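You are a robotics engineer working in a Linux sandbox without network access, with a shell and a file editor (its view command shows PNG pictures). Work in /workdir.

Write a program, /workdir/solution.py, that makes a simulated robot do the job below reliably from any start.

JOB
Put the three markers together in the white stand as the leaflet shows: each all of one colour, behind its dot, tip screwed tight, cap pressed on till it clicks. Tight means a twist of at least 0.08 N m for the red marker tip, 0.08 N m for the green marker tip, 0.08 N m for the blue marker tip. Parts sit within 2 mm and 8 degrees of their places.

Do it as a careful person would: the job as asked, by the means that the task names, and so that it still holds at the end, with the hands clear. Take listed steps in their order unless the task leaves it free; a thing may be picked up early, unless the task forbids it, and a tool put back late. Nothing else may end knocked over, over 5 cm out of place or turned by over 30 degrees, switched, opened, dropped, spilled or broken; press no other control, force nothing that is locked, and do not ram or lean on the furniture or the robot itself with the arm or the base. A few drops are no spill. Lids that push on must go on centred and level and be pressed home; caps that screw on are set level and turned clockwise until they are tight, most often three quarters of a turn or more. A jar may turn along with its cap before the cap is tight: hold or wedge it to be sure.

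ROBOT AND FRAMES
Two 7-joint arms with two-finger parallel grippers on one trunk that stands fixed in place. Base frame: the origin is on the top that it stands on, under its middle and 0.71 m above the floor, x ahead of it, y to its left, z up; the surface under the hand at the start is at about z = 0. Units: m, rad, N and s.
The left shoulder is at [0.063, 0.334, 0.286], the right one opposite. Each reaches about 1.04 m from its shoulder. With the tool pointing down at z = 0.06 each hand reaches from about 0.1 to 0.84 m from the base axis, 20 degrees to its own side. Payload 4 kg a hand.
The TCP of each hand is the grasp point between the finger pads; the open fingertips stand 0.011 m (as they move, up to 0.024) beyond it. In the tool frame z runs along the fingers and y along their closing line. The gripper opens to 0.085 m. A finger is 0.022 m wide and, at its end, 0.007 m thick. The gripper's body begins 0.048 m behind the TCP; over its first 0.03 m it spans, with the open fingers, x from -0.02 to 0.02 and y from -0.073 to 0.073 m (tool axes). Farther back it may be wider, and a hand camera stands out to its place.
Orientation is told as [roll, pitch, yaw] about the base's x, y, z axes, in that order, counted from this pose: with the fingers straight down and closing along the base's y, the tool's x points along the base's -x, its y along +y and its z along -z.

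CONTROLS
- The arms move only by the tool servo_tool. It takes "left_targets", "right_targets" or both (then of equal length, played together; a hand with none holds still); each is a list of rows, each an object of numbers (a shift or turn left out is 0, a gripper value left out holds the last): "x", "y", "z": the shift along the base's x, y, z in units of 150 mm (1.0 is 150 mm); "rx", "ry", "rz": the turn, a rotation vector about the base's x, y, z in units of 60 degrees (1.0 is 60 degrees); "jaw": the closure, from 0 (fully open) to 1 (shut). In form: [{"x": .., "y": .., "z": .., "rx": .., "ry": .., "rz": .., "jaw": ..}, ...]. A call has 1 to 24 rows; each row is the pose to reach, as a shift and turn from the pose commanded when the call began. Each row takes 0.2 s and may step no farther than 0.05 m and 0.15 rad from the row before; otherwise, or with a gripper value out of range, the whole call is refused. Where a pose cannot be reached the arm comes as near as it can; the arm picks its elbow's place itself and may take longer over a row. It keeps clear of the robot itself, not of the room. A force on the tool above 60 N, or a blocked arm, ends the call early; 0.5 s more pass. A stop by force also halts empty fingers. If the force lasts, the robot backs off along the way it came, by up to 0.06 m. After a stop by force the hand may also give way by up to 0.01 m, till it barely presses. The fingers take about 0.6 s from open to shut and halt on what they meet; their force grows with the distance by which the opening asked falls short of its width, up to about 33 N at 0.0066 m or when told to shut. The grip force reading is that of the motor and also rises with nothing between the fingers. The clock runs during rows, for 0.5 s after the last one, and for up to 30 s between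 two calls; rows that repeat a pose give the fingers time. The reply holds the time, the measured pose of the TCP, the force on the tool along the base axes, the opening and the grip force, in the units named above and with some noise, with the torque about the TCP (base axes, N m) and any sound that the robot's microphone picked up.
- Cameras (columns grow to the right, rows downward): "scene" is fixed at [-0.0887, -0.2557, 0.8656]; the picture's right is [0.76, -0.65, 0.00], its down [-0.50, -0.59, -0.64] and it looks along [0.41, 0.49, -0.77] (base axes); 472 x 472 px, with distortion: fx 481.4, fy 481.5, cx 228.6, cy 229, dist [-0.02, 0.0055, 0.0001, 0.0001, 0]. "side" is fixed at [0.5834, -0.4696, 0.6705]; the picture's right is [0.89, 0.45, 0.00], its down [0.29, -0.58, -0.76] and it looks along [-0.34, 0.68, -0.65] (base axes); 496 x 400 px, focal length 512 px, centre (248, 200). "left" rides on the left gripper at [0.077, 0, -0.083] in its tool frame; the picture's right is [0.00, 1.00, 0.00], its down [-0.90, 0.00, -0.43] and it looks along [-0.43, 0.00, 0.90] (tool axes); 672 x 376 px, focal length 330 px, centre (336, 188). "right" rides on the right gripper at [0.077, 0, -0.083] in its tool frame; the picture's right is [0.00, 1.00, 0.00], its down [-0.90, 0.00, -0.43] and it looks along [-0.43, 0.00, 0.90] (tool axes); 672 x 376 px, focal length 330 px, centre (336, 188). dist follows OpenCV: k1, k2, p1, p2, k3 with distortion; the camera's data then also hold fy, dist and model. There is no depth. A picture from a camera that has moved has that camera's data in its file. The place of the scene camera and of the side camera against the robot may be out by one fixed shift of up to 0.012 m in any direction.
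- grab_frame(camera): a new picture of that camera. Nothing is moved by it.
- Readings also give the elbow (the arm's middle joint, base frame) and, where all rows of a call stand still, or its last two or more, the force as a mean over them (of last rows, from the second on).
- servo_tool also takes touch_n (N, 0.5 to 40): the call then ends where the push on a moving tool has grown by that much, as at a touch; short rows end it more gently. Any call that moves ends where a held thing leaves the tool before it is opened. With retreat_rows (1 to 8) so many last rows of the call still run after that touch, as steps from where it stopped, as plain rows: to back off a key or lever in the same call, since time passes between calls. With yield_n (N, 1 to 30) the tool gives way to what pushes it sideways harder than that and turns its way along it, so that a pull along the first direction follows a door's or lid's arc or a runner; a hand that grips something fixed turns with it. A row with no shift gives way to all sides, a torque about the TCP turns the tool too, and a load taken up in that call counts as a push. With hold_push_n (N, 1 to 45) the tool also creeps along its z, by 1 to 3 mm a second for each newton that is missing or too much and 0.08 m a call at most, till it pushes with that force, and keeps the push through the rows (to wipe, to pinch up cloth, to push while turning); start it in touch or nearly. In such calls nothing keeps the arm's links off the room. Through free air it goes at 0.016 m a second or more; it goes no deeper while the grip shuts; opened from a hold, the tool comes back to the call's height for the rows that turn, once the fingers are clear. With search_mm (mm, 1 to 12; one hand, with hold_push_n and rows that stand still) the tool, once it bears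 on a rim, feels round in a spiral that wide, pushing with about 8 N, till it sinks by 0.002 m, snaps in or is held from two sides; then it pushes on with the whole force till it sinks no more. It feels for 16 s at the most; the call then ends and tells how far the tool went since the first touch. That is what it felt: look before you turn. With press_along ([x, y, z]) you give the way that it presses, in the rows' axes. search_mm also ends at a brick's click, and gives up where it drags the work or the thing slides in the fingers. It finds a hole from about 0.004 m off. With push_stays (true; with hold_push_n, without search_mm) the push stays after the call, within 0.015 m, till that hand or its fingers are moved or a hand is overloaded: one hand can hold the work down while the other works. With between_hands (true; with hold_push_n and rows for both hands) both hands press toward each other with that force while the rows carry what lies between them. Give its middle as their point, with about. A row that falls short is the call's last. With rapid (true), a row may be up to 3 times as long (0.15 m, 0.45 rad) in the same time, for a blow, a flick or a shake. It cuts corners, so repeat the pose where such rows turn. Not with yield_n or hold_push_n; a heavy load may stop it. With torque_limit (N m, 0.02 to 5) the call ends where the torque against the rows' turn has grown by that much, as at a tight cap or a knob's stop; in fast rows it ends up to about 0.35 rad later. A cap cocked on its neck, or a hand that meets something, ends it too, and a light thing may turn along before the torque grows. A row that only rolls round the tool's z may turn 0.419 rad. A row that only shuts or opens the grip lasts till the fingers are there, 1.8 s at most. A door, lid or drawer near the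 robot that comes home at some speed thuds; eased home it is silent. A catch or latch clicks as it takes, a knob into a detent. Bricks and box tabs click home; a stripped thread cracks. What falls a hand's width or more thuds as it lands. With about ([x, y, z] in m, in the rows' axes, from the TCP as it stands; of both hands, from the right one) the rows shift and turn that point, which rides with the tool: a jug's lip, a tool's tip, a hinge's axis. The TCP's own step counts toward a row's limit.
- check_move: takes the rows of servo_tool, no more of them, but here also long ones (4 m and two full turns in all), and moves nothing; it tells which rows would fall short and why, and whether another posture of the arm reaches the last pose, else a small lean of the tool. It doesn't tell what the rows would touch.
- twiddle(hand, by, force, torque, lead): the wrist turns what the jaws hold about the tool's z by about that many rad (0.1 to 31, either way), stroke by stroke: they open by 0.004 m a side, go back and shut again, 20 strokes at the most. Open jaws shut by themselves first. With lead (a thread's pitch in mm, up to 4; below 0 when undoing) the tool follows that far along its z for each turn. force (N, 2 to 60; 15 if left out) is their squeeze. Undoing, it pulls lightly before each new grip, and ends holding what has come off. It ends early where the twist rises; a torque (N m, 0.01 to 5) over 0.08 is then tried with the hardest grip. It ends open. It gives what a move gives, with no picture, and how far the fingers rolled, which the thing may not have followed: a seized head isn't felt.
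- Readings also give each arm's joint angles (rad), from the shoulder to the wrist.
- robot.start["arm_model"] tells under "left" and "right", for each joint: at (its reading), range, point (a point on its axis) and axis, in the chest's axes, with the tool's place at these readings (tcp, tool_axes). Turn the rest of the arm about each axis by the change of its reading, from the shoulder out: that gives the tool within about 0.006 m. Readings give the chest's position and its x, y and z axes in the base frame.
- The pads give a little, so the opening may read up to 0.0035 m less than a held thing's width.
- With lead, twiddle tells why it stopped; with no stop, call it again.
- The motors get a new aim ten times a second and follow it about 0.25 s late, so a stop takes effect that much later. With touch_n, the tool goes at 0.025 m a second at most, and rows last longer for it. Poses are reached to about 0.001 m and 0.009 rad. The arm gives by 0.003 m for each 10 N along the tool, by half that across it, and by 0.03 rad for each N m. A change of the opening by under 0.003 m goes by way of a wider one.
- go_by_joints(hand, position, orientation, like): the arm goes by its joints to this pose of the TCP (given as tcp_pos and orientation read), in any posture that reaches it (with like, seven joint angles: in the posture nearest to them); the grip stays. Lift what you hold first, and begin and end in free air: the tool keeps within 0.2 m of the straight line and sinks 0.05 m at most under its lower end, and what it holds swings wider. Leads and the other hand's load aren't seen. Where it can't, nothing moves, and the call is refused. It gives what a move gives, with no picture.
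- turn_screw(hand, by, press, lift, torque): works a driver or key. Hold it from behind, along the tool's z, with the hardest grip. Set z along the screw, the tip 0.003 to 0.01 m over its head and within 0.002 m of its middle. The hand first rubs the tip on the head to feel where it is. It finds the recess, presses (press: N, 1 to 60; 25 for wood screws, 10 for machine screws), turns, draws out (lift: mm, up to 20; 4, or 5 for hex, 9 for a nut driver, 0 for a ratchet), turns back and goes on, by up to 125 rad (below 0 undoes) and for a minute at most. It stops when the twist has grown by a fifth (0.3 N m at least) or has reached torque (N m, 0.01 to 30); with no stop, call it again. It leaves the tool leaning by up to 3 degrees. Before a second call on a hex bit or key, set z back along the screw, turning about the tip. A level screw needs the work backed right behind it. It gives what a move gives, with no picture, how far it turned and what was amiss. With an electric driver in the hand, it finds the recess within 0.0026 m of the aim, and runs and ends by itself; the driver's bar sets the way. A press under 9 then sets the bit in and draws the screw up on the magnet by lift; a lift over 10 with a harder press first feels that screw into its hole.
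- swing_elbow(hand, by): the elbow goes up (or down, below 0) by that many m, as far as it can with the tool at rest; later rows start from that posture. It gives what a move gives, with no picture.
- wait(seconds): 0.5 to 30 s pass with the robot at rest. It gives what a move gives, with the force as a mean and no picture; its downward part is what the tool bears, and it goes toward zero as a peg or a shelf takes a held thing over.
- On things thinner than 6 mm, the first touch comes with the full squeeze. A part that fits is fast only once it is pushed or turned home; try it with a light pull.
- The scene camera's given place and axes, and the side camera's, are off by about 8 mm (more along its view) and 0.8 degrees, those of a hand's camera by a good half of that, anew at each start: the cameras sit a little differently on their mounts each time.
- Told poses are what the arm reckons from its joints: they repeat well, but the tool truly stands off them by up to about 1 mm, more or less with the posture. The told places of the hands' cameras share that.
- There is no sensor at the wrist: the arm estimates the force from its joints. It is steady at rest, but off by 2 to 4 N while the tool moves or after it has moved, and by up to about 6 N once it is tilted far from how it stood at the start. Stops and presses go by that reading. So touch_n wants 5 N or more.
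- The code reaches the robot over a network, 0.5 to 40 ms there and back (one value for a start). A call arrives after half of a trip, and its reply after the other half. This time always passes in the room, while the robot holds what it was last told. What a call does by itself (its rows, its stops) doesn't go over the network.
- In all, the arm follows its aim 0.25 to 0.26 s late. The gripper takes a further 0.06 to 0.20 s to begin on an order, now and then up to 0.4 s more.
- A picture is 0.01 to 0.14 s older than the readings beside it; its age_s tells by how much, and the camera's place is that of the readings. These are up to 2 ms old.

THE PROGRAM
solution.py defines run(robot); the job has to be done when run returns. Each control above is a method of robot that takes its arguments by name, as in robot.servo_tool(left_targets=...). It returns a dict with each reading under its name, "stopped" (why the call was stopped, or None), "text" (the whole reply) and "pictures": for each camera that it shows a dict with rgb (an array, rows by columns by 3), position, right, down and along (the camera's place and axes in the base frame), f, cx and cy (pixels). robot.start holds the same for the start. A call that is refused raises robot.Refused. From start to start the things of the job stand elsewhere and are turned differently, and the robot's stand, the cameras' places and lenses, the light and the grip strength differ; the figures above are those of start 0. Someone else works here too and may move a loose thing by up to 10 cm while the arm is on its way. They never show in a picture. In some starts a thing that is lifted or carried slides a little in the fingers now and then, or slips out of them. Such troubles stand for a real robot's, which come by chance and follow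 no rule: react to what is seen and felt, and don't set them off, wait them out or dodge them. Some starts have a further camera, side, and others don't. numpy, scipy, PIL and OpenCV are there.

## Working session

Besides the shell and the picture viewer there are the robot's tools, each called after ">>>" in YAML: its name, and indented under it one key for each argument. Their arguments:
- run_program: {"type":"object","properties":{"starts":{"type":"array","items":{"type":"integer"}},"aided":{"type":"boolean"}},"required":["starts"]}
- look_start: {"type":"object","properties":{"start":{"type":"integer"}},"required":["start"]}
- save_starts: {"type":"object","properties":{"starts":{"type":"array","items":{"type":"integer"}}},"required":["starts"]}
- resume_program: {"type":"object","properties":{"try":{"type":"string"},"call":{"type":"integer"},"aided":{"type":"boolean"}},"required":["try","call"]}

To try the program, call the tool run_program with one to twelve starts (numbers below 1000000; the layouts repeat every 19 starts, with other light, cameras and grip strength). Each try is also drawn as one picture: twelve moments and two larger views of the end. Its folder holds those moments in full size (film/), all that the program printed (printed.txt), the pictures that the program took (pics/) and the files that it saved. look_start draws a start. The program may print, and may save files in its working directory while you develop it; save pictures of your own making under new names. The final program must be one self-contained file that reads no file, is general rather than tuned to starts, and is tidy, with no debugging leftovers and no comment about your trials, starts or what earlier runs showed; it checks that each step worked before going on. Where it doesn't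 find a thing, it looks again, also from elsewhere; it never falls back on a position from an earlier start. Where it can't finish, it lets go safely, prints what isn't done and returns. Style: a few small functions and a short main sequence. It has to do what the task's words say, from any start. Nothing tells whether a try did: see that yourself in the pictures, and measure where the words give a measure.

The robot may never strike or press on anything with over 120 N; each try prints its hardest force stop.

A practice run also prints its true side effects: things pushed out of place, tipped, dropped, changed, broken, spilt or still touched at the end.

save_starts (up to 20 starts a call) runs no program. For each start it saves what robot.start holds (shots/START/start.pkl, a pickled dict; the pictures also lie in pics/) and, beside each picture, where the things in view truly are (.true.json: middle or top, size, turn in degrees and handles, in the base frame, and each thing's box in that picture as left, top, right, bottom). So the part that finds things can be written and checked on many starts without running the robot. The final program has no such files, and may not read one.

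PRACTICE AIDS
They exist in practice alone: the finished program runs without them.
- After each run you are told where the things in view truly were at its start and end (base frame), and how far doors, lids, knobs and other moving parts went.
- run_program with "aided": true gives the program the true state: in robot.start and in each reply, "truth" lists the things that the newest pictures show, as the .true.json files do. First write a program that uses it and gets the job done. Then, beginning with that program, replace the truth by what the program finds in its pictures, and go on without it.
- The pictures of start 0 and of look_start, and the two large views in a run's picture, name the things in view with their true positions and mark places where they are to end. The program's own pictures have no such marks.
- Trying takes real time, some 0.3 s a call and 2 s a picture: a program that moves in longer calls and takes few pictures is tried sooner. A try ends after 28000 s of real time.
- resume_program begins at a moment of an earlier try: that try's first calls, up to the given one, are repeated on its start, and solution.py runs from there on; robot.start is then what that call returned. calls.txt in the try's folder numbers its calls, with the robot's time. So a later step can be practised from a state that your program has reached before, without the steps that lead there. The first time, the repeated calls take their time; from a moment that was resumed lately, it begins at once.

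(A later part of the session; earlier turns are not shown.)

View /workdir/runs/021_start115/film.png

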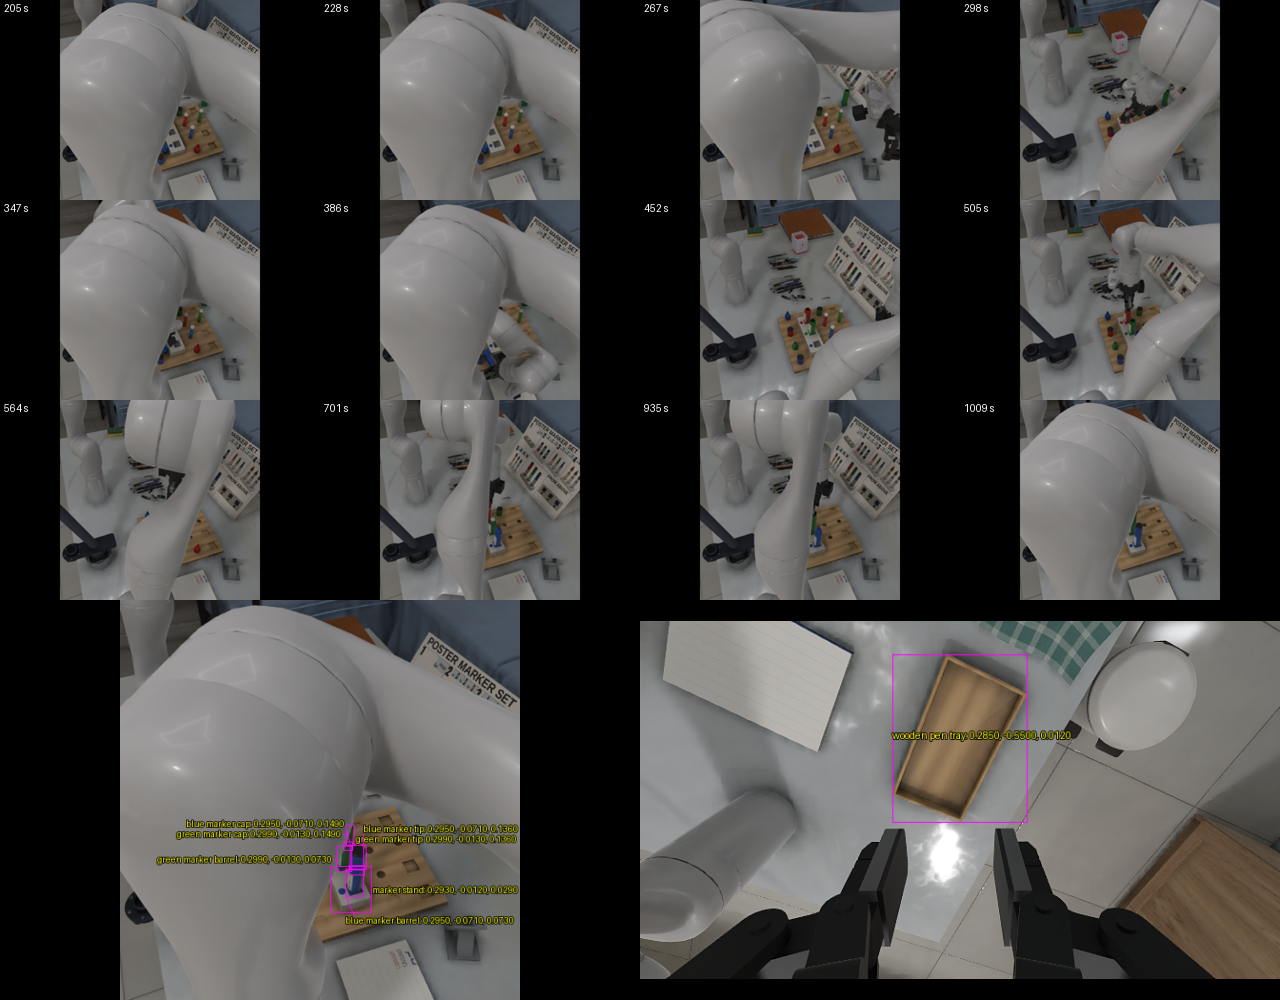

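```bash
cd /workdir; cmp solution.py final_v2.py && echo same; wc -l solution.py; ls runs/021_start115/pics | tail -30; grep -n -i -E "open\(|pickle|truth|imwrite|np\.load|start [0-9]|trial" solution.py | head
```

```text
same
1588 solution.py
535_right.json
535_right.png
543_right.json
543_right.png
557_right.json
557_right.png
560_right.json
560_right.png
565_right.json
565_right.png
568_right.json
568_right.png
578_right.json
578_right.png
588_right.json
588_right.png
591_right.json
591_right.png
599_right.json
599_right.png
611_left.json
611_left.png
614_left.json
614_left.png
623_left.json
623_left.png
632_left.json
632_left.png
635_left.json
635_left.png
553:    scores = [likeness(views, trial, others)[0] for trial in turned]
1065:            trial = part.at(part.pose, part.sunk_to)
1066:            part.lost = settle(views, trial, scene.things(part)) < CONVINCING
1067:            part.pose = part.pose if part.lost else trial.pose
1072:    trial, others = part.at(part.pose if part.done else scene.seat(part), SUNK_TO[part.kind]), scene.things(part)
1074:        top = placed(trial.pose, ring(88, 4))
1078:            turn_label(views, trial, others)
1079:        fit(views, [trial], (1, 1, 3, 0.3, 0.3, 0), others)
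1080:        seen = np.prod(likeness(views, trial, others)) > CONVINCING
1082:        part.pose, part.sunk_to = trial.pose, trial.sunk_to
```

```bash
cd /workdir; ls runs/021_start115/pics | grep png | tr '\n' ' '; cat runs/021_start115/printed.txt | tail -20
```

```text
197_left.png 200_left.png 203_left.png 206_left.png 209_left.png 213_left.png 216_left.png 219_left.png 222_left.png 225_left.png 230_left.png 233_left.png 236_left.png 240_left.png 247_right.png 250_right.png 253_right.png 256_right.png 259_right.png 262_right.png 266_right.png 269_right.png 272_right.png 275_right.png 279_right.png 283_right.png 286_right.png 289_right.png 304_left.png 307_left.png 311_left.png 320_left.png 323_left.png 333_left.png 346_left.png 349_left.png 358_left.png 370_right.png 373_right.png 383_right.png 393_right.png 397_right.png 402_right.png 405_right.png 413_right.png 425_right.png 428_right.png 437_right.png 447_right.png 450_right.png 458_right.png 468_right.png 472_right.png 477_right.png 480_right.png 488_right.png 502_right.png 505_right.png 516_right.png 532_right.png 535_right.png 543_right.png 557_right.png 560_right.png 565_right.png 568_right.png 578_right.png 588_right.png 591_right.png 599_right.png 611_left.png 614_left.png 623_left.png 632_left.png 635_left.png the left hand did not get there: out of reach
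All three markers are put together.
```

```bash
cd /workdir; sed -n 1,400p solution.py
```

```text
"""Puts three poster markers together in their stand: barrels, cartridges, tips, caps.

Both hand cameras calibrate themselves on the stand. Parts are found by fitting their shapes to
the pictures, and are looked at again before each grasp, in the hand and after each step.
The main sequence is assemble(), at the end of the file.
"""
import itertools
from dataclasses import dataclass

import cv2
import numpy as np
from scipy.optimize import least_squares
from scipy.spatial.transform import Rotation

MM = 0.001
DEG = np.pi / 180
UP = np.array([0.0, 0.0, 1.0])
COLOURS = ("red", "green", "blue")


class Trouble(Exception):
    """A step did not go as it should."""


# ---------------------------------------------------------------- poses (4 x 4 matrices)

def frame(position=(0, 0, 0), turn=(0, 0, 0)):
    pose = np.eye(4)
    pose[:3, :3] = cv2.Rodrigues(np.array(turn, float))[0]
    pose[:3, 3] = position
    return pose


def inverse(pose):
    return np.linalg.inv(pose)


def placed(pose, points):
    """The points as they lie in a pose, or in each of a stack of poses."""
    shift = pose[:3, 3] if pose.ndim == 2 else pose[..., None, :3, 3]
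    return np.asarray(points) @ np.swapaxes(pose[..., :3, :3], -1, -2) + shift


def shifted(pose, shift):
    return frame(shift) @ pose


def raised(pose, height):
    return shifted(pose, UP * max(0.0, height - pose[2, 3]))


def turn_of(pose):
    return Rotation.from_matrix(pose[:3, :3]).as_rotvec()


def length(vector):
    return np.linalg.norm(vector, axis=-1)


def unit(vector):
    return vector / np.maximum(length(vector), 1e-12)[..., None]


def wrapped(angle):
    return (angle + np.pi) % (2 * np.pi) - np.pi


def turn_between(a, b):
    """The shortest turn that takes the direction a to the direction b."""
    normal = np.cross(a, b)
    if length(normal) < 1e-9 and np.dot(a, b) < 0:
        return np.array([np.pi, 0, 0])
    return unit(normal) * np.arctan2(length(normal), np.dot(a, b))


def is_near(pose, other, distance, degrees):
    change = inverse(pose) @ other
    return length(change[:3, 3]) <= distance and length(turn_of(change)) <= degrees * DEG


def tilt_of(pose):
    return np.arccos(np.clip(pose[2, 2], -1, 1))


def straightened(pose, pivot=0.0):
    """The pose set upright, about a point that far up its z."""
    point = placed(pose, UP * pivot)
    return frame(point, turn_between(pose[:3, 2], UP)) @ frame(-point) @ pose


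def spun(angles):
    return np.array([frame(turn=UP * angle) for angle in angles])


FINGERS_DOWN = frame(turn=(0, np.pi, 0))


def tool_pose(position, yaw=0.0, lean=(0, 0, 0)):
    return frame(position, lean) @ frame(turn=UP * yaw) @ FINGERS_DOWN


def tool_yaw(tool):
    return np.arctan2(-tool[..., 1, 0] - tool[..., 0, 1], tool[..., 1, 1] - tool[..., 0, 0])


def tool_lean(tool):
    return turn_between(-UP, tool[:3, 2])


# ---------------------------------------------------------------- shapes, as convex pieces

OWN, WHITE, BLACK = "own", "white", "black"
PAINTS = COLOURS + (WHITE, BLACK)
STAND_TOP = 0.042
BOARD_TOP = 0.016
SOCKET_SIDE = {"red": 0.058, "green": 0.0, "blue": -0.058}
DOT_TO_SOCKET = 0.0245
RADIUS = {"barrel": 0.013, "cartridge": 0.008, "tip": 0.013, "cap": 0.013}
SEAT_HEIGHT = {"barrel": 0.024, "cartridge": 0.044, "tip": 0.112, "cap": 0.128}
SUNK_TO = {"barrel": STAND_TOP, "cartridge": 0.121, "tip": -1.0, "cap": -1.0}
LYING_TILT = {"barrel": 90, "cartridge": 90, "tip": 102, "cap": 90}
STEPS = tuple(SEAT_HEIGHT)


def ring(height, radius, angles=np.arange(24) * 15 * DEG):
    return np.c_[radius * np.cos(angles), radius * np.sin(angles), np.full(len(angles), height)] * MM


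def square(height, half):
    corner = np.arctan2(half - 1.4, half)
    return ring(height, half / np.cos(corner), np.add.outer(np.arange(4) * np.pi / 2, (-corner, corner)).ravel())


def box(x, y, z):
    return np.array(list(itertools.product(x, y, z)), float)


def piece(paint, *rings, facing=None):
    return paint, np.vstack(rings), facing


def label_strip(first):
    edges = np.array([first, first + 28.25]) * DEG
    return piece(WHITE, ring(25.7, 12.9, edges), ring(82, 12.9, edges), facing=unit(ring(0, 1, edges).sum(0)))


# A part's z runs up from its bottom; a barrel's label and the stand's dots are toward their -x.
SHAPES = {
    "barrel": [piece(OWN, square(0, 11.2), square(2, 12.6), square(18.6, 12.6)),
               piece(OWN, ring(18.6, 12.9), ring(88, 12.9)),
               piece(OWN, ring(88, 10), ring(97.3, 10)),
               *(label_strip(113.5 + 28.25 * k) for k in range(4))],
    "cartridge": [piece(WHITE, ring(0, 7.4), ring(0.8, 7.95), ring(6.1, 7.95)),
                  piece(OWN, ring(6.1, 7.75), ring(81.9, 7.75)),
                  piece(WHITE, ring(81.9, 7.95), ring(87.2, 7.95), ring(88, 7.4))],
    "tip": [piece(OWN, ring(0, 12.3), ring(0.8, 12.8), ring(15.3, 12.8), ring(16, 12.3)),
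            piece(OWN, ring(16, 11.2), ring(25, 11.2), ring(37.7, 5.2)),
            piece(OWN, ring(37.7, 3.8), ring(44.7, 3.8), ring(47.4, 2.8), ring(48.6, 1))],
    "cap": [piece(OWN, ring(0, 12.9), ring(36.7, 12.9)),
            piece(BLACK, ring(36.7, 12.5), ring(39.8, 12.5), ring(42, 10.4))],
    "stand": [piece(WHITE, box((-0.0365, 0.0235), (-0.088, 0.088), (-0.026, 0))),
              *(piece(colour, ring(0, 6.7) + (-DOT_TO_SOCKET, y, 0), facing=UP) for colour, y in SOCKET_SIDE.items())],
}


@dataclass(eq=False)
class Thing:
    kind: str
    colour: str = ""
    pose: np.ndarray = None
    sunk_to: float = -1.0
    lost: bool = False
    done: bool = False
    tries: int = 0
    tried_picks: tuple = ()
    screwed: float = 0.0

    def __str__(self):
        return f"{self.colour} {self.kind}".strip()

    @property
    def size(self):
        return max(points[:, 2].max() for _, points, _ in SHAPES[self.kind])

    @property
    def middle(self):
        return placed(self.pose, UP * self.size / 2)

    @property
    def points(self):
        return placed(self.pose, np.vstack([points for _, points, _ in SHAPES[self.kind]]))

    def at(self, pose, sunk_to=-1.0):
        return Thing(self.kind, self.colour, pose, sunk_to)


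def fingertips(opening):
    """How far the fingers reach beyond the TCP."""
    return np.sqrt(0.0575 ** 2 - (opening / 2 - 0.0055) ** 2) - 0.033


def finger_boxes(opening):
    """The moving parts of the gripper in the tool's frame."""
    half, end = opening / 2, fingertips(opening)
    return [box((-wide, wide), (side * (half + inner), side * (half + outer)), (end - back, end - front))
            for side in (-1, 1)
            for wide, inner, outer, front, back in ((0.011, 0, 0.008, 0, 0.02), (0.011, 0, 0.013, 0.02, 0.04),
                                                    (0.014, 0.002, 0.031, 0.038, 0.058),
                                                    (0.02, -0.002, 0.016, 0.05, 0.09))]


def box_skin(corners, spacing):
    """Points all over the faces of a box."""
    low, high = corners.min(0), corners.max(0)
    points = box(*(np.linspace(a, b, int((b - a) / spacing) + 2) for a, b in zip(low, high)))
    return points[(np.isclose(points, low) | np.isclose(points, high)).any(1)]


def hand_skin(opening):
    """Points all over the hand and its wrist, in the tool's frame."""
    fingers = [box_skin(corners, 0.006 if number % 4 < 2 else 0.012)
               for number, corners in enumerate(finger_boxes(opening))]
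    fittings = [box((-0.02, 0.02), (-0.068, 0.068), (-0.09, -0.05)),
                box((0.04, 0.097), (-0.02, 0.02), (-0.11, -0.066)),
                box((-0.06, -0.04), (-0.02, 0.02), (-0.115, -0.08)),
                box((0.04, 0.087), (-0.045, 0.045), (-0.18, -0.14))]
    wrist = [ring(-back, 40 if back < 120 else 50, np.arange(18) * 20 * DEG) for back in range(65, 370, 25)]
    return np.vstack(fingers + [box_skin(corners, 0.014) for corners in fittings] + wrist)


# ---------------------------------------------------------------- pictures

FULL = np.float32(255)


def ramp(value, low, high):
    return np.clip((value - low) / (high - low), 0, 1)


def white_balance(rgb):
    """The gains that bring the grey table to about 1 in each channel."""
    samples = cv2.blur(np.float32(rgb), (5, 5))[::4, ::4].reshape(-1, 3)
    top, level = samples.max(1), samples.mean(1)
    grey = (samples.min(1) > 0.7 * top) & (level > np.median(level)) & (top < 245)
    return 1 / np.median(samples[grey] if grey.sum() > 100 else level[:, None], axis=0)


def paint_masks(image):
    """For each paint, how much each pixel looks like it, from 0 to FULL."""
    r, g, b = cv2.split(cv2.GaussianBlur(image, (0, 0), 0.8))
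    top, least = np.maximum.reduce([r, g, b]), np.minimum.reduce([r, g, b])
    tints = np.minimum([r - g, g - (r + b) / 2, b - 1.5 * g + r / 2], [r - 2 * g + b, g - b, 2 * b - 1.6 * r])
    plain = ramp((top - least) / (top + 0.15), 0.38, 0.24)
    masks = [*ramp(tints / (top + 0.08), 0.07, 0.22), plain * ramp(top, 0.35, 0.6), plain * ramp(top, 0.8, 0.55)]
    return {paint: np.uint8(np.rint(mask * FULL)) for paint, mask in zip(PAINTS, masks)}


class View:
    """A picture from a hand's camera."""

    def __init__(self, hand, picture):
        self.hand, self.tool, self.opening = hand, shifted(hand.pose, -hand.offset), hand.width
        axes = np.transpose([picture["right"], picture["down"], picture["along"]])
        self.told = frame(picture["position"], Rotation.from_matrix(axes).as_rotvec())
        self.focal, self.centre = picture["f"], np.array([picture["cx"], picture["cy"]]) - 0.5
        self.rgb, self.gains = np.ascontiguousarray(picture["rgb"]), white_balance(picture["rgb"])
        self.masks = paint_masks(self.rgb * self.gains)
        self.size = np.array(self.rgb.shape[1::-1])
        self.mount()

    def mount(self):
        """Places the picture by its hand's present calibration."""
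        self.pose = shifted(self.told @ self.hand.mount_error, self.hand.offset)
        self.eye, self.from_base = self.pose[:3, 3], inverse(self.pose)
        self.open_air = np.ones(self.rgb.shape[:2], np.uint8)
        for corners in finger_boxes(self.opening):
            pixels = self.pixels(placed(self.tool, corners) + self.hand.offset)
            cv2.fillConvexPoly(self.open_air, cv2.convexHull(pixels.astype(np.int32)), 0)

    def pixels(self, points):
        seen = placed(self.from_base, points)
        return seen[..., :2] / np.maximum(seen[..., 2:], 0.01) * self.focal + self.centre

    def on_level(self, pixels, height):
        rays = np.c_[(pixels - self.centre) / self.focal, np.ones(len(pixels))] @ self.pose[:3, :3].T
        return self.eye + rays * ((height - self.eye[2]) / np.minimum(rays[:, 2], -0.05))[:, None]


def looked_up(image, pixels, outside=0):
    """The image's values at the nearest pixels."""
    u, v = np.rint(pixels[..., 0]).astype(int), np.rint(pixels[..., 1]).astype(int)
    inside = (u >= 0) & (u < image.shape[1]) & (v >= 0) & (v < image.shape[0])
    return np.where(inside, image[v * inside, u * inside], outside)


def sampled(image, pixels):
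    return cv2.remap(image, pixels.astype(np.float32), None, cv2.INTER_LINEAR, borderMode=cv2.BORDER_REPLICATE)


# ---------------------------------------------------------------- the stand, and calibration on its dots

def dot_places(stand_pose):
    return placed(stand_pose, [(-DOT_TO_SOCKET, y, 0) for y in SOCKET_SIDE.values()])


def round_spots(view, colour):
    """The pixels of the dot-sized spots of a colour that have white around them."""
    _, _, stats, middles = cv2.connectedComponentsWithStats(np.uint8(view.masks[colour] > 0.9 * FULL))
    spots, rim = [], ring(0, 9.5)
    for area, middle, place in zip(stats[1:, 4], middles[1:], view.on_level(middles[1:], STAND_TOP)):
        expected = cv2.contourArea(view.pixels(place + ring(0, 6.7)).astype(np.float32))
        whiteness = looked_up(view.masks[WHITE], view.pixels(place + rim)).mean() / FULL
        if 0.6 < area / (expected + 1) < 1.7 and whiteness > 0.6:
            spots.append(middle)
    return spots


def find_dots(view):
    """The pixels of the stand's three dots, or None."""
    for pixels in itertools.product(*(round_spots(view, colour) for colour in COLOURS)):
        red, green, blue = view.on_level(np.array(pixels), STAND_TOP)
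        if length(red + blue - 2 * green) < 6 * MM and abs(length(red - blue) - 0.116) < 0.012:
            return np.array(pixels)
    return None


def stand_pose_from(view, pixels):
    red, green, blue = view.on_level(pixels, STAND_TOP)
    yaw = np.arctan2(*(red - blue)[1::-1]) - np.pi / 2
    return frame(green, UP * yaw) @ frame((DOT_TO_SOCKET, 0, 0))


def calibrate(views):
    """The error of the camera's mount and the stand's pose, or None if the views disagree."""
    sightings = [(view, dots) for view in views if (dots := find_dots(view)) is not None]
    if len(sightings) < 4:
        return None
    first = stand_pose_from(*sightings[-1])

    def misses(x):
        dots = dot_places(first @ frame(x[6:9], UP * x[9]))
        seen = [placed(inverse(view.told @ frame(x[:3], x[3:6])), dots) for view, _ in sightings]
        errors = [at[:, :2] / at[:, 2:] * view.focal + view.centre - pixels
                  for at, (view, pixels) in zip(seen, sightings)]
        return np.r_[np.ravel(errors), x[:3] / 0.03, x[8] / 0.002]

    best = least_squares(misses, np.zeros(10), loss="soft_l1", f_scale=0.5, x_scale=0.01)
    if np.percentile(np.abs(best.fun), 90) > 1.2:
        return None
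    return frame(best.x[:3], best.x[3:6]), first @ frame(best.x[6:9], UP * best.x[9])


# ---------------------------------------------------------------- fitting shapes to pictures

BLUR = 0.5


def outlines(view, thing):
    """For each piece that may show: distance, paint, and its outline as points and as pixels."""
    found = []
    for paint, points, facing in SHAPES[thing.kind]:
        points = placed(thing.pose, points)
        to_eye = view.eye - points.mean(0)
        if facing is not None and np.dot(thing.pose[:3, :3] @ facing, to_eye) <= 0:
            continue
        if np.dot(to_eye, view.pose[:3, 2]) > -0.04 or points[:, 2].max() < thing.sunk_to + MM:
            continue
        points[:, 2] = np.maximum(points[:, 2], thing.sunk_to)
        pixels = view.pixels(points)
        hull = cv2.convexHull(pixels.astype(np.float32), returnPoints=False)[:, 0]
        distance = length(to_eye) - 0.02 * (facing is not None) + (thing.kind == "stand") * (1 + (facing is None))
        found.append((distance, PAINTS.index(thing.colour if paint == OWN else paint), points[hull], pixels[hull],
                      thing.sunk_to))
    return found


def drawn(view, pieces):
    """A picture of which piece shows where, counted from 1."""
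    picture = np.zeros(view.open_air.shape, np.uint8)
    for number in np.argsort([-piece[0] for piece in pieces]):
        cv2.fillConvexPoly(picture, np.rint(pieces[number][3] * 16).astype(np.int32), int(number) + 1, shift=4)
    return picture


def visible_edges(view, own, others):
    """Points on the outlines where the paint changes: 3D points, pixels, outward normals, paints."""
    picture = drawn(view, own + others)
    paint_of = np.array([-1] + [piece[1] for piece in own + others])
    found = [np.zeros((0, 8))]
    for number, (_, paint, points, pixels, sunk_to) in enumerate(own):
        sides = np.roll(pixels, -1, 0) - pixels
        along = np.r_[0, np.cumsum(length(sides))]
        at = np.interp(np.arange(1, along[-1], max(2.5, along[-1] / 120)), along, np.arange(len(along)))
        side, share = at.astype(int), at[:, None] % 1
        points = points[side] * (1 - share) + np.roll(points, -1, 0)[side] * share
        pixels, normals = view.pixels(points), unit(sides[side] @ [[0, -1], [1, 0]])
        across = pixels + np.array([-1.5, 1.6, 3])[:, None, None] * normals
        showing = looked_up(picture, across)
        good = (showing[0] == number + 1) & (paint_of[showing[1:]] != paint).all(0)
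        good &= looked_up(view.open_air, across).all(0) & (points[:, 2] > sunk_to + MM)
```

```bash
cd /workdir; python3 -c "
from PIL import Image
ims=[Image.open(f'runs/021_start115/pics/{n}_right.png') for n in (468,472)]
W=sum(i.width for i in ims);o=Image.new('RGB',(W,ims[0].height))
x=0
for i in ims:o.paste(i,(x,0));x+=i.width
o.save('tmp/chk.png')"
```

```text
(no output)
```

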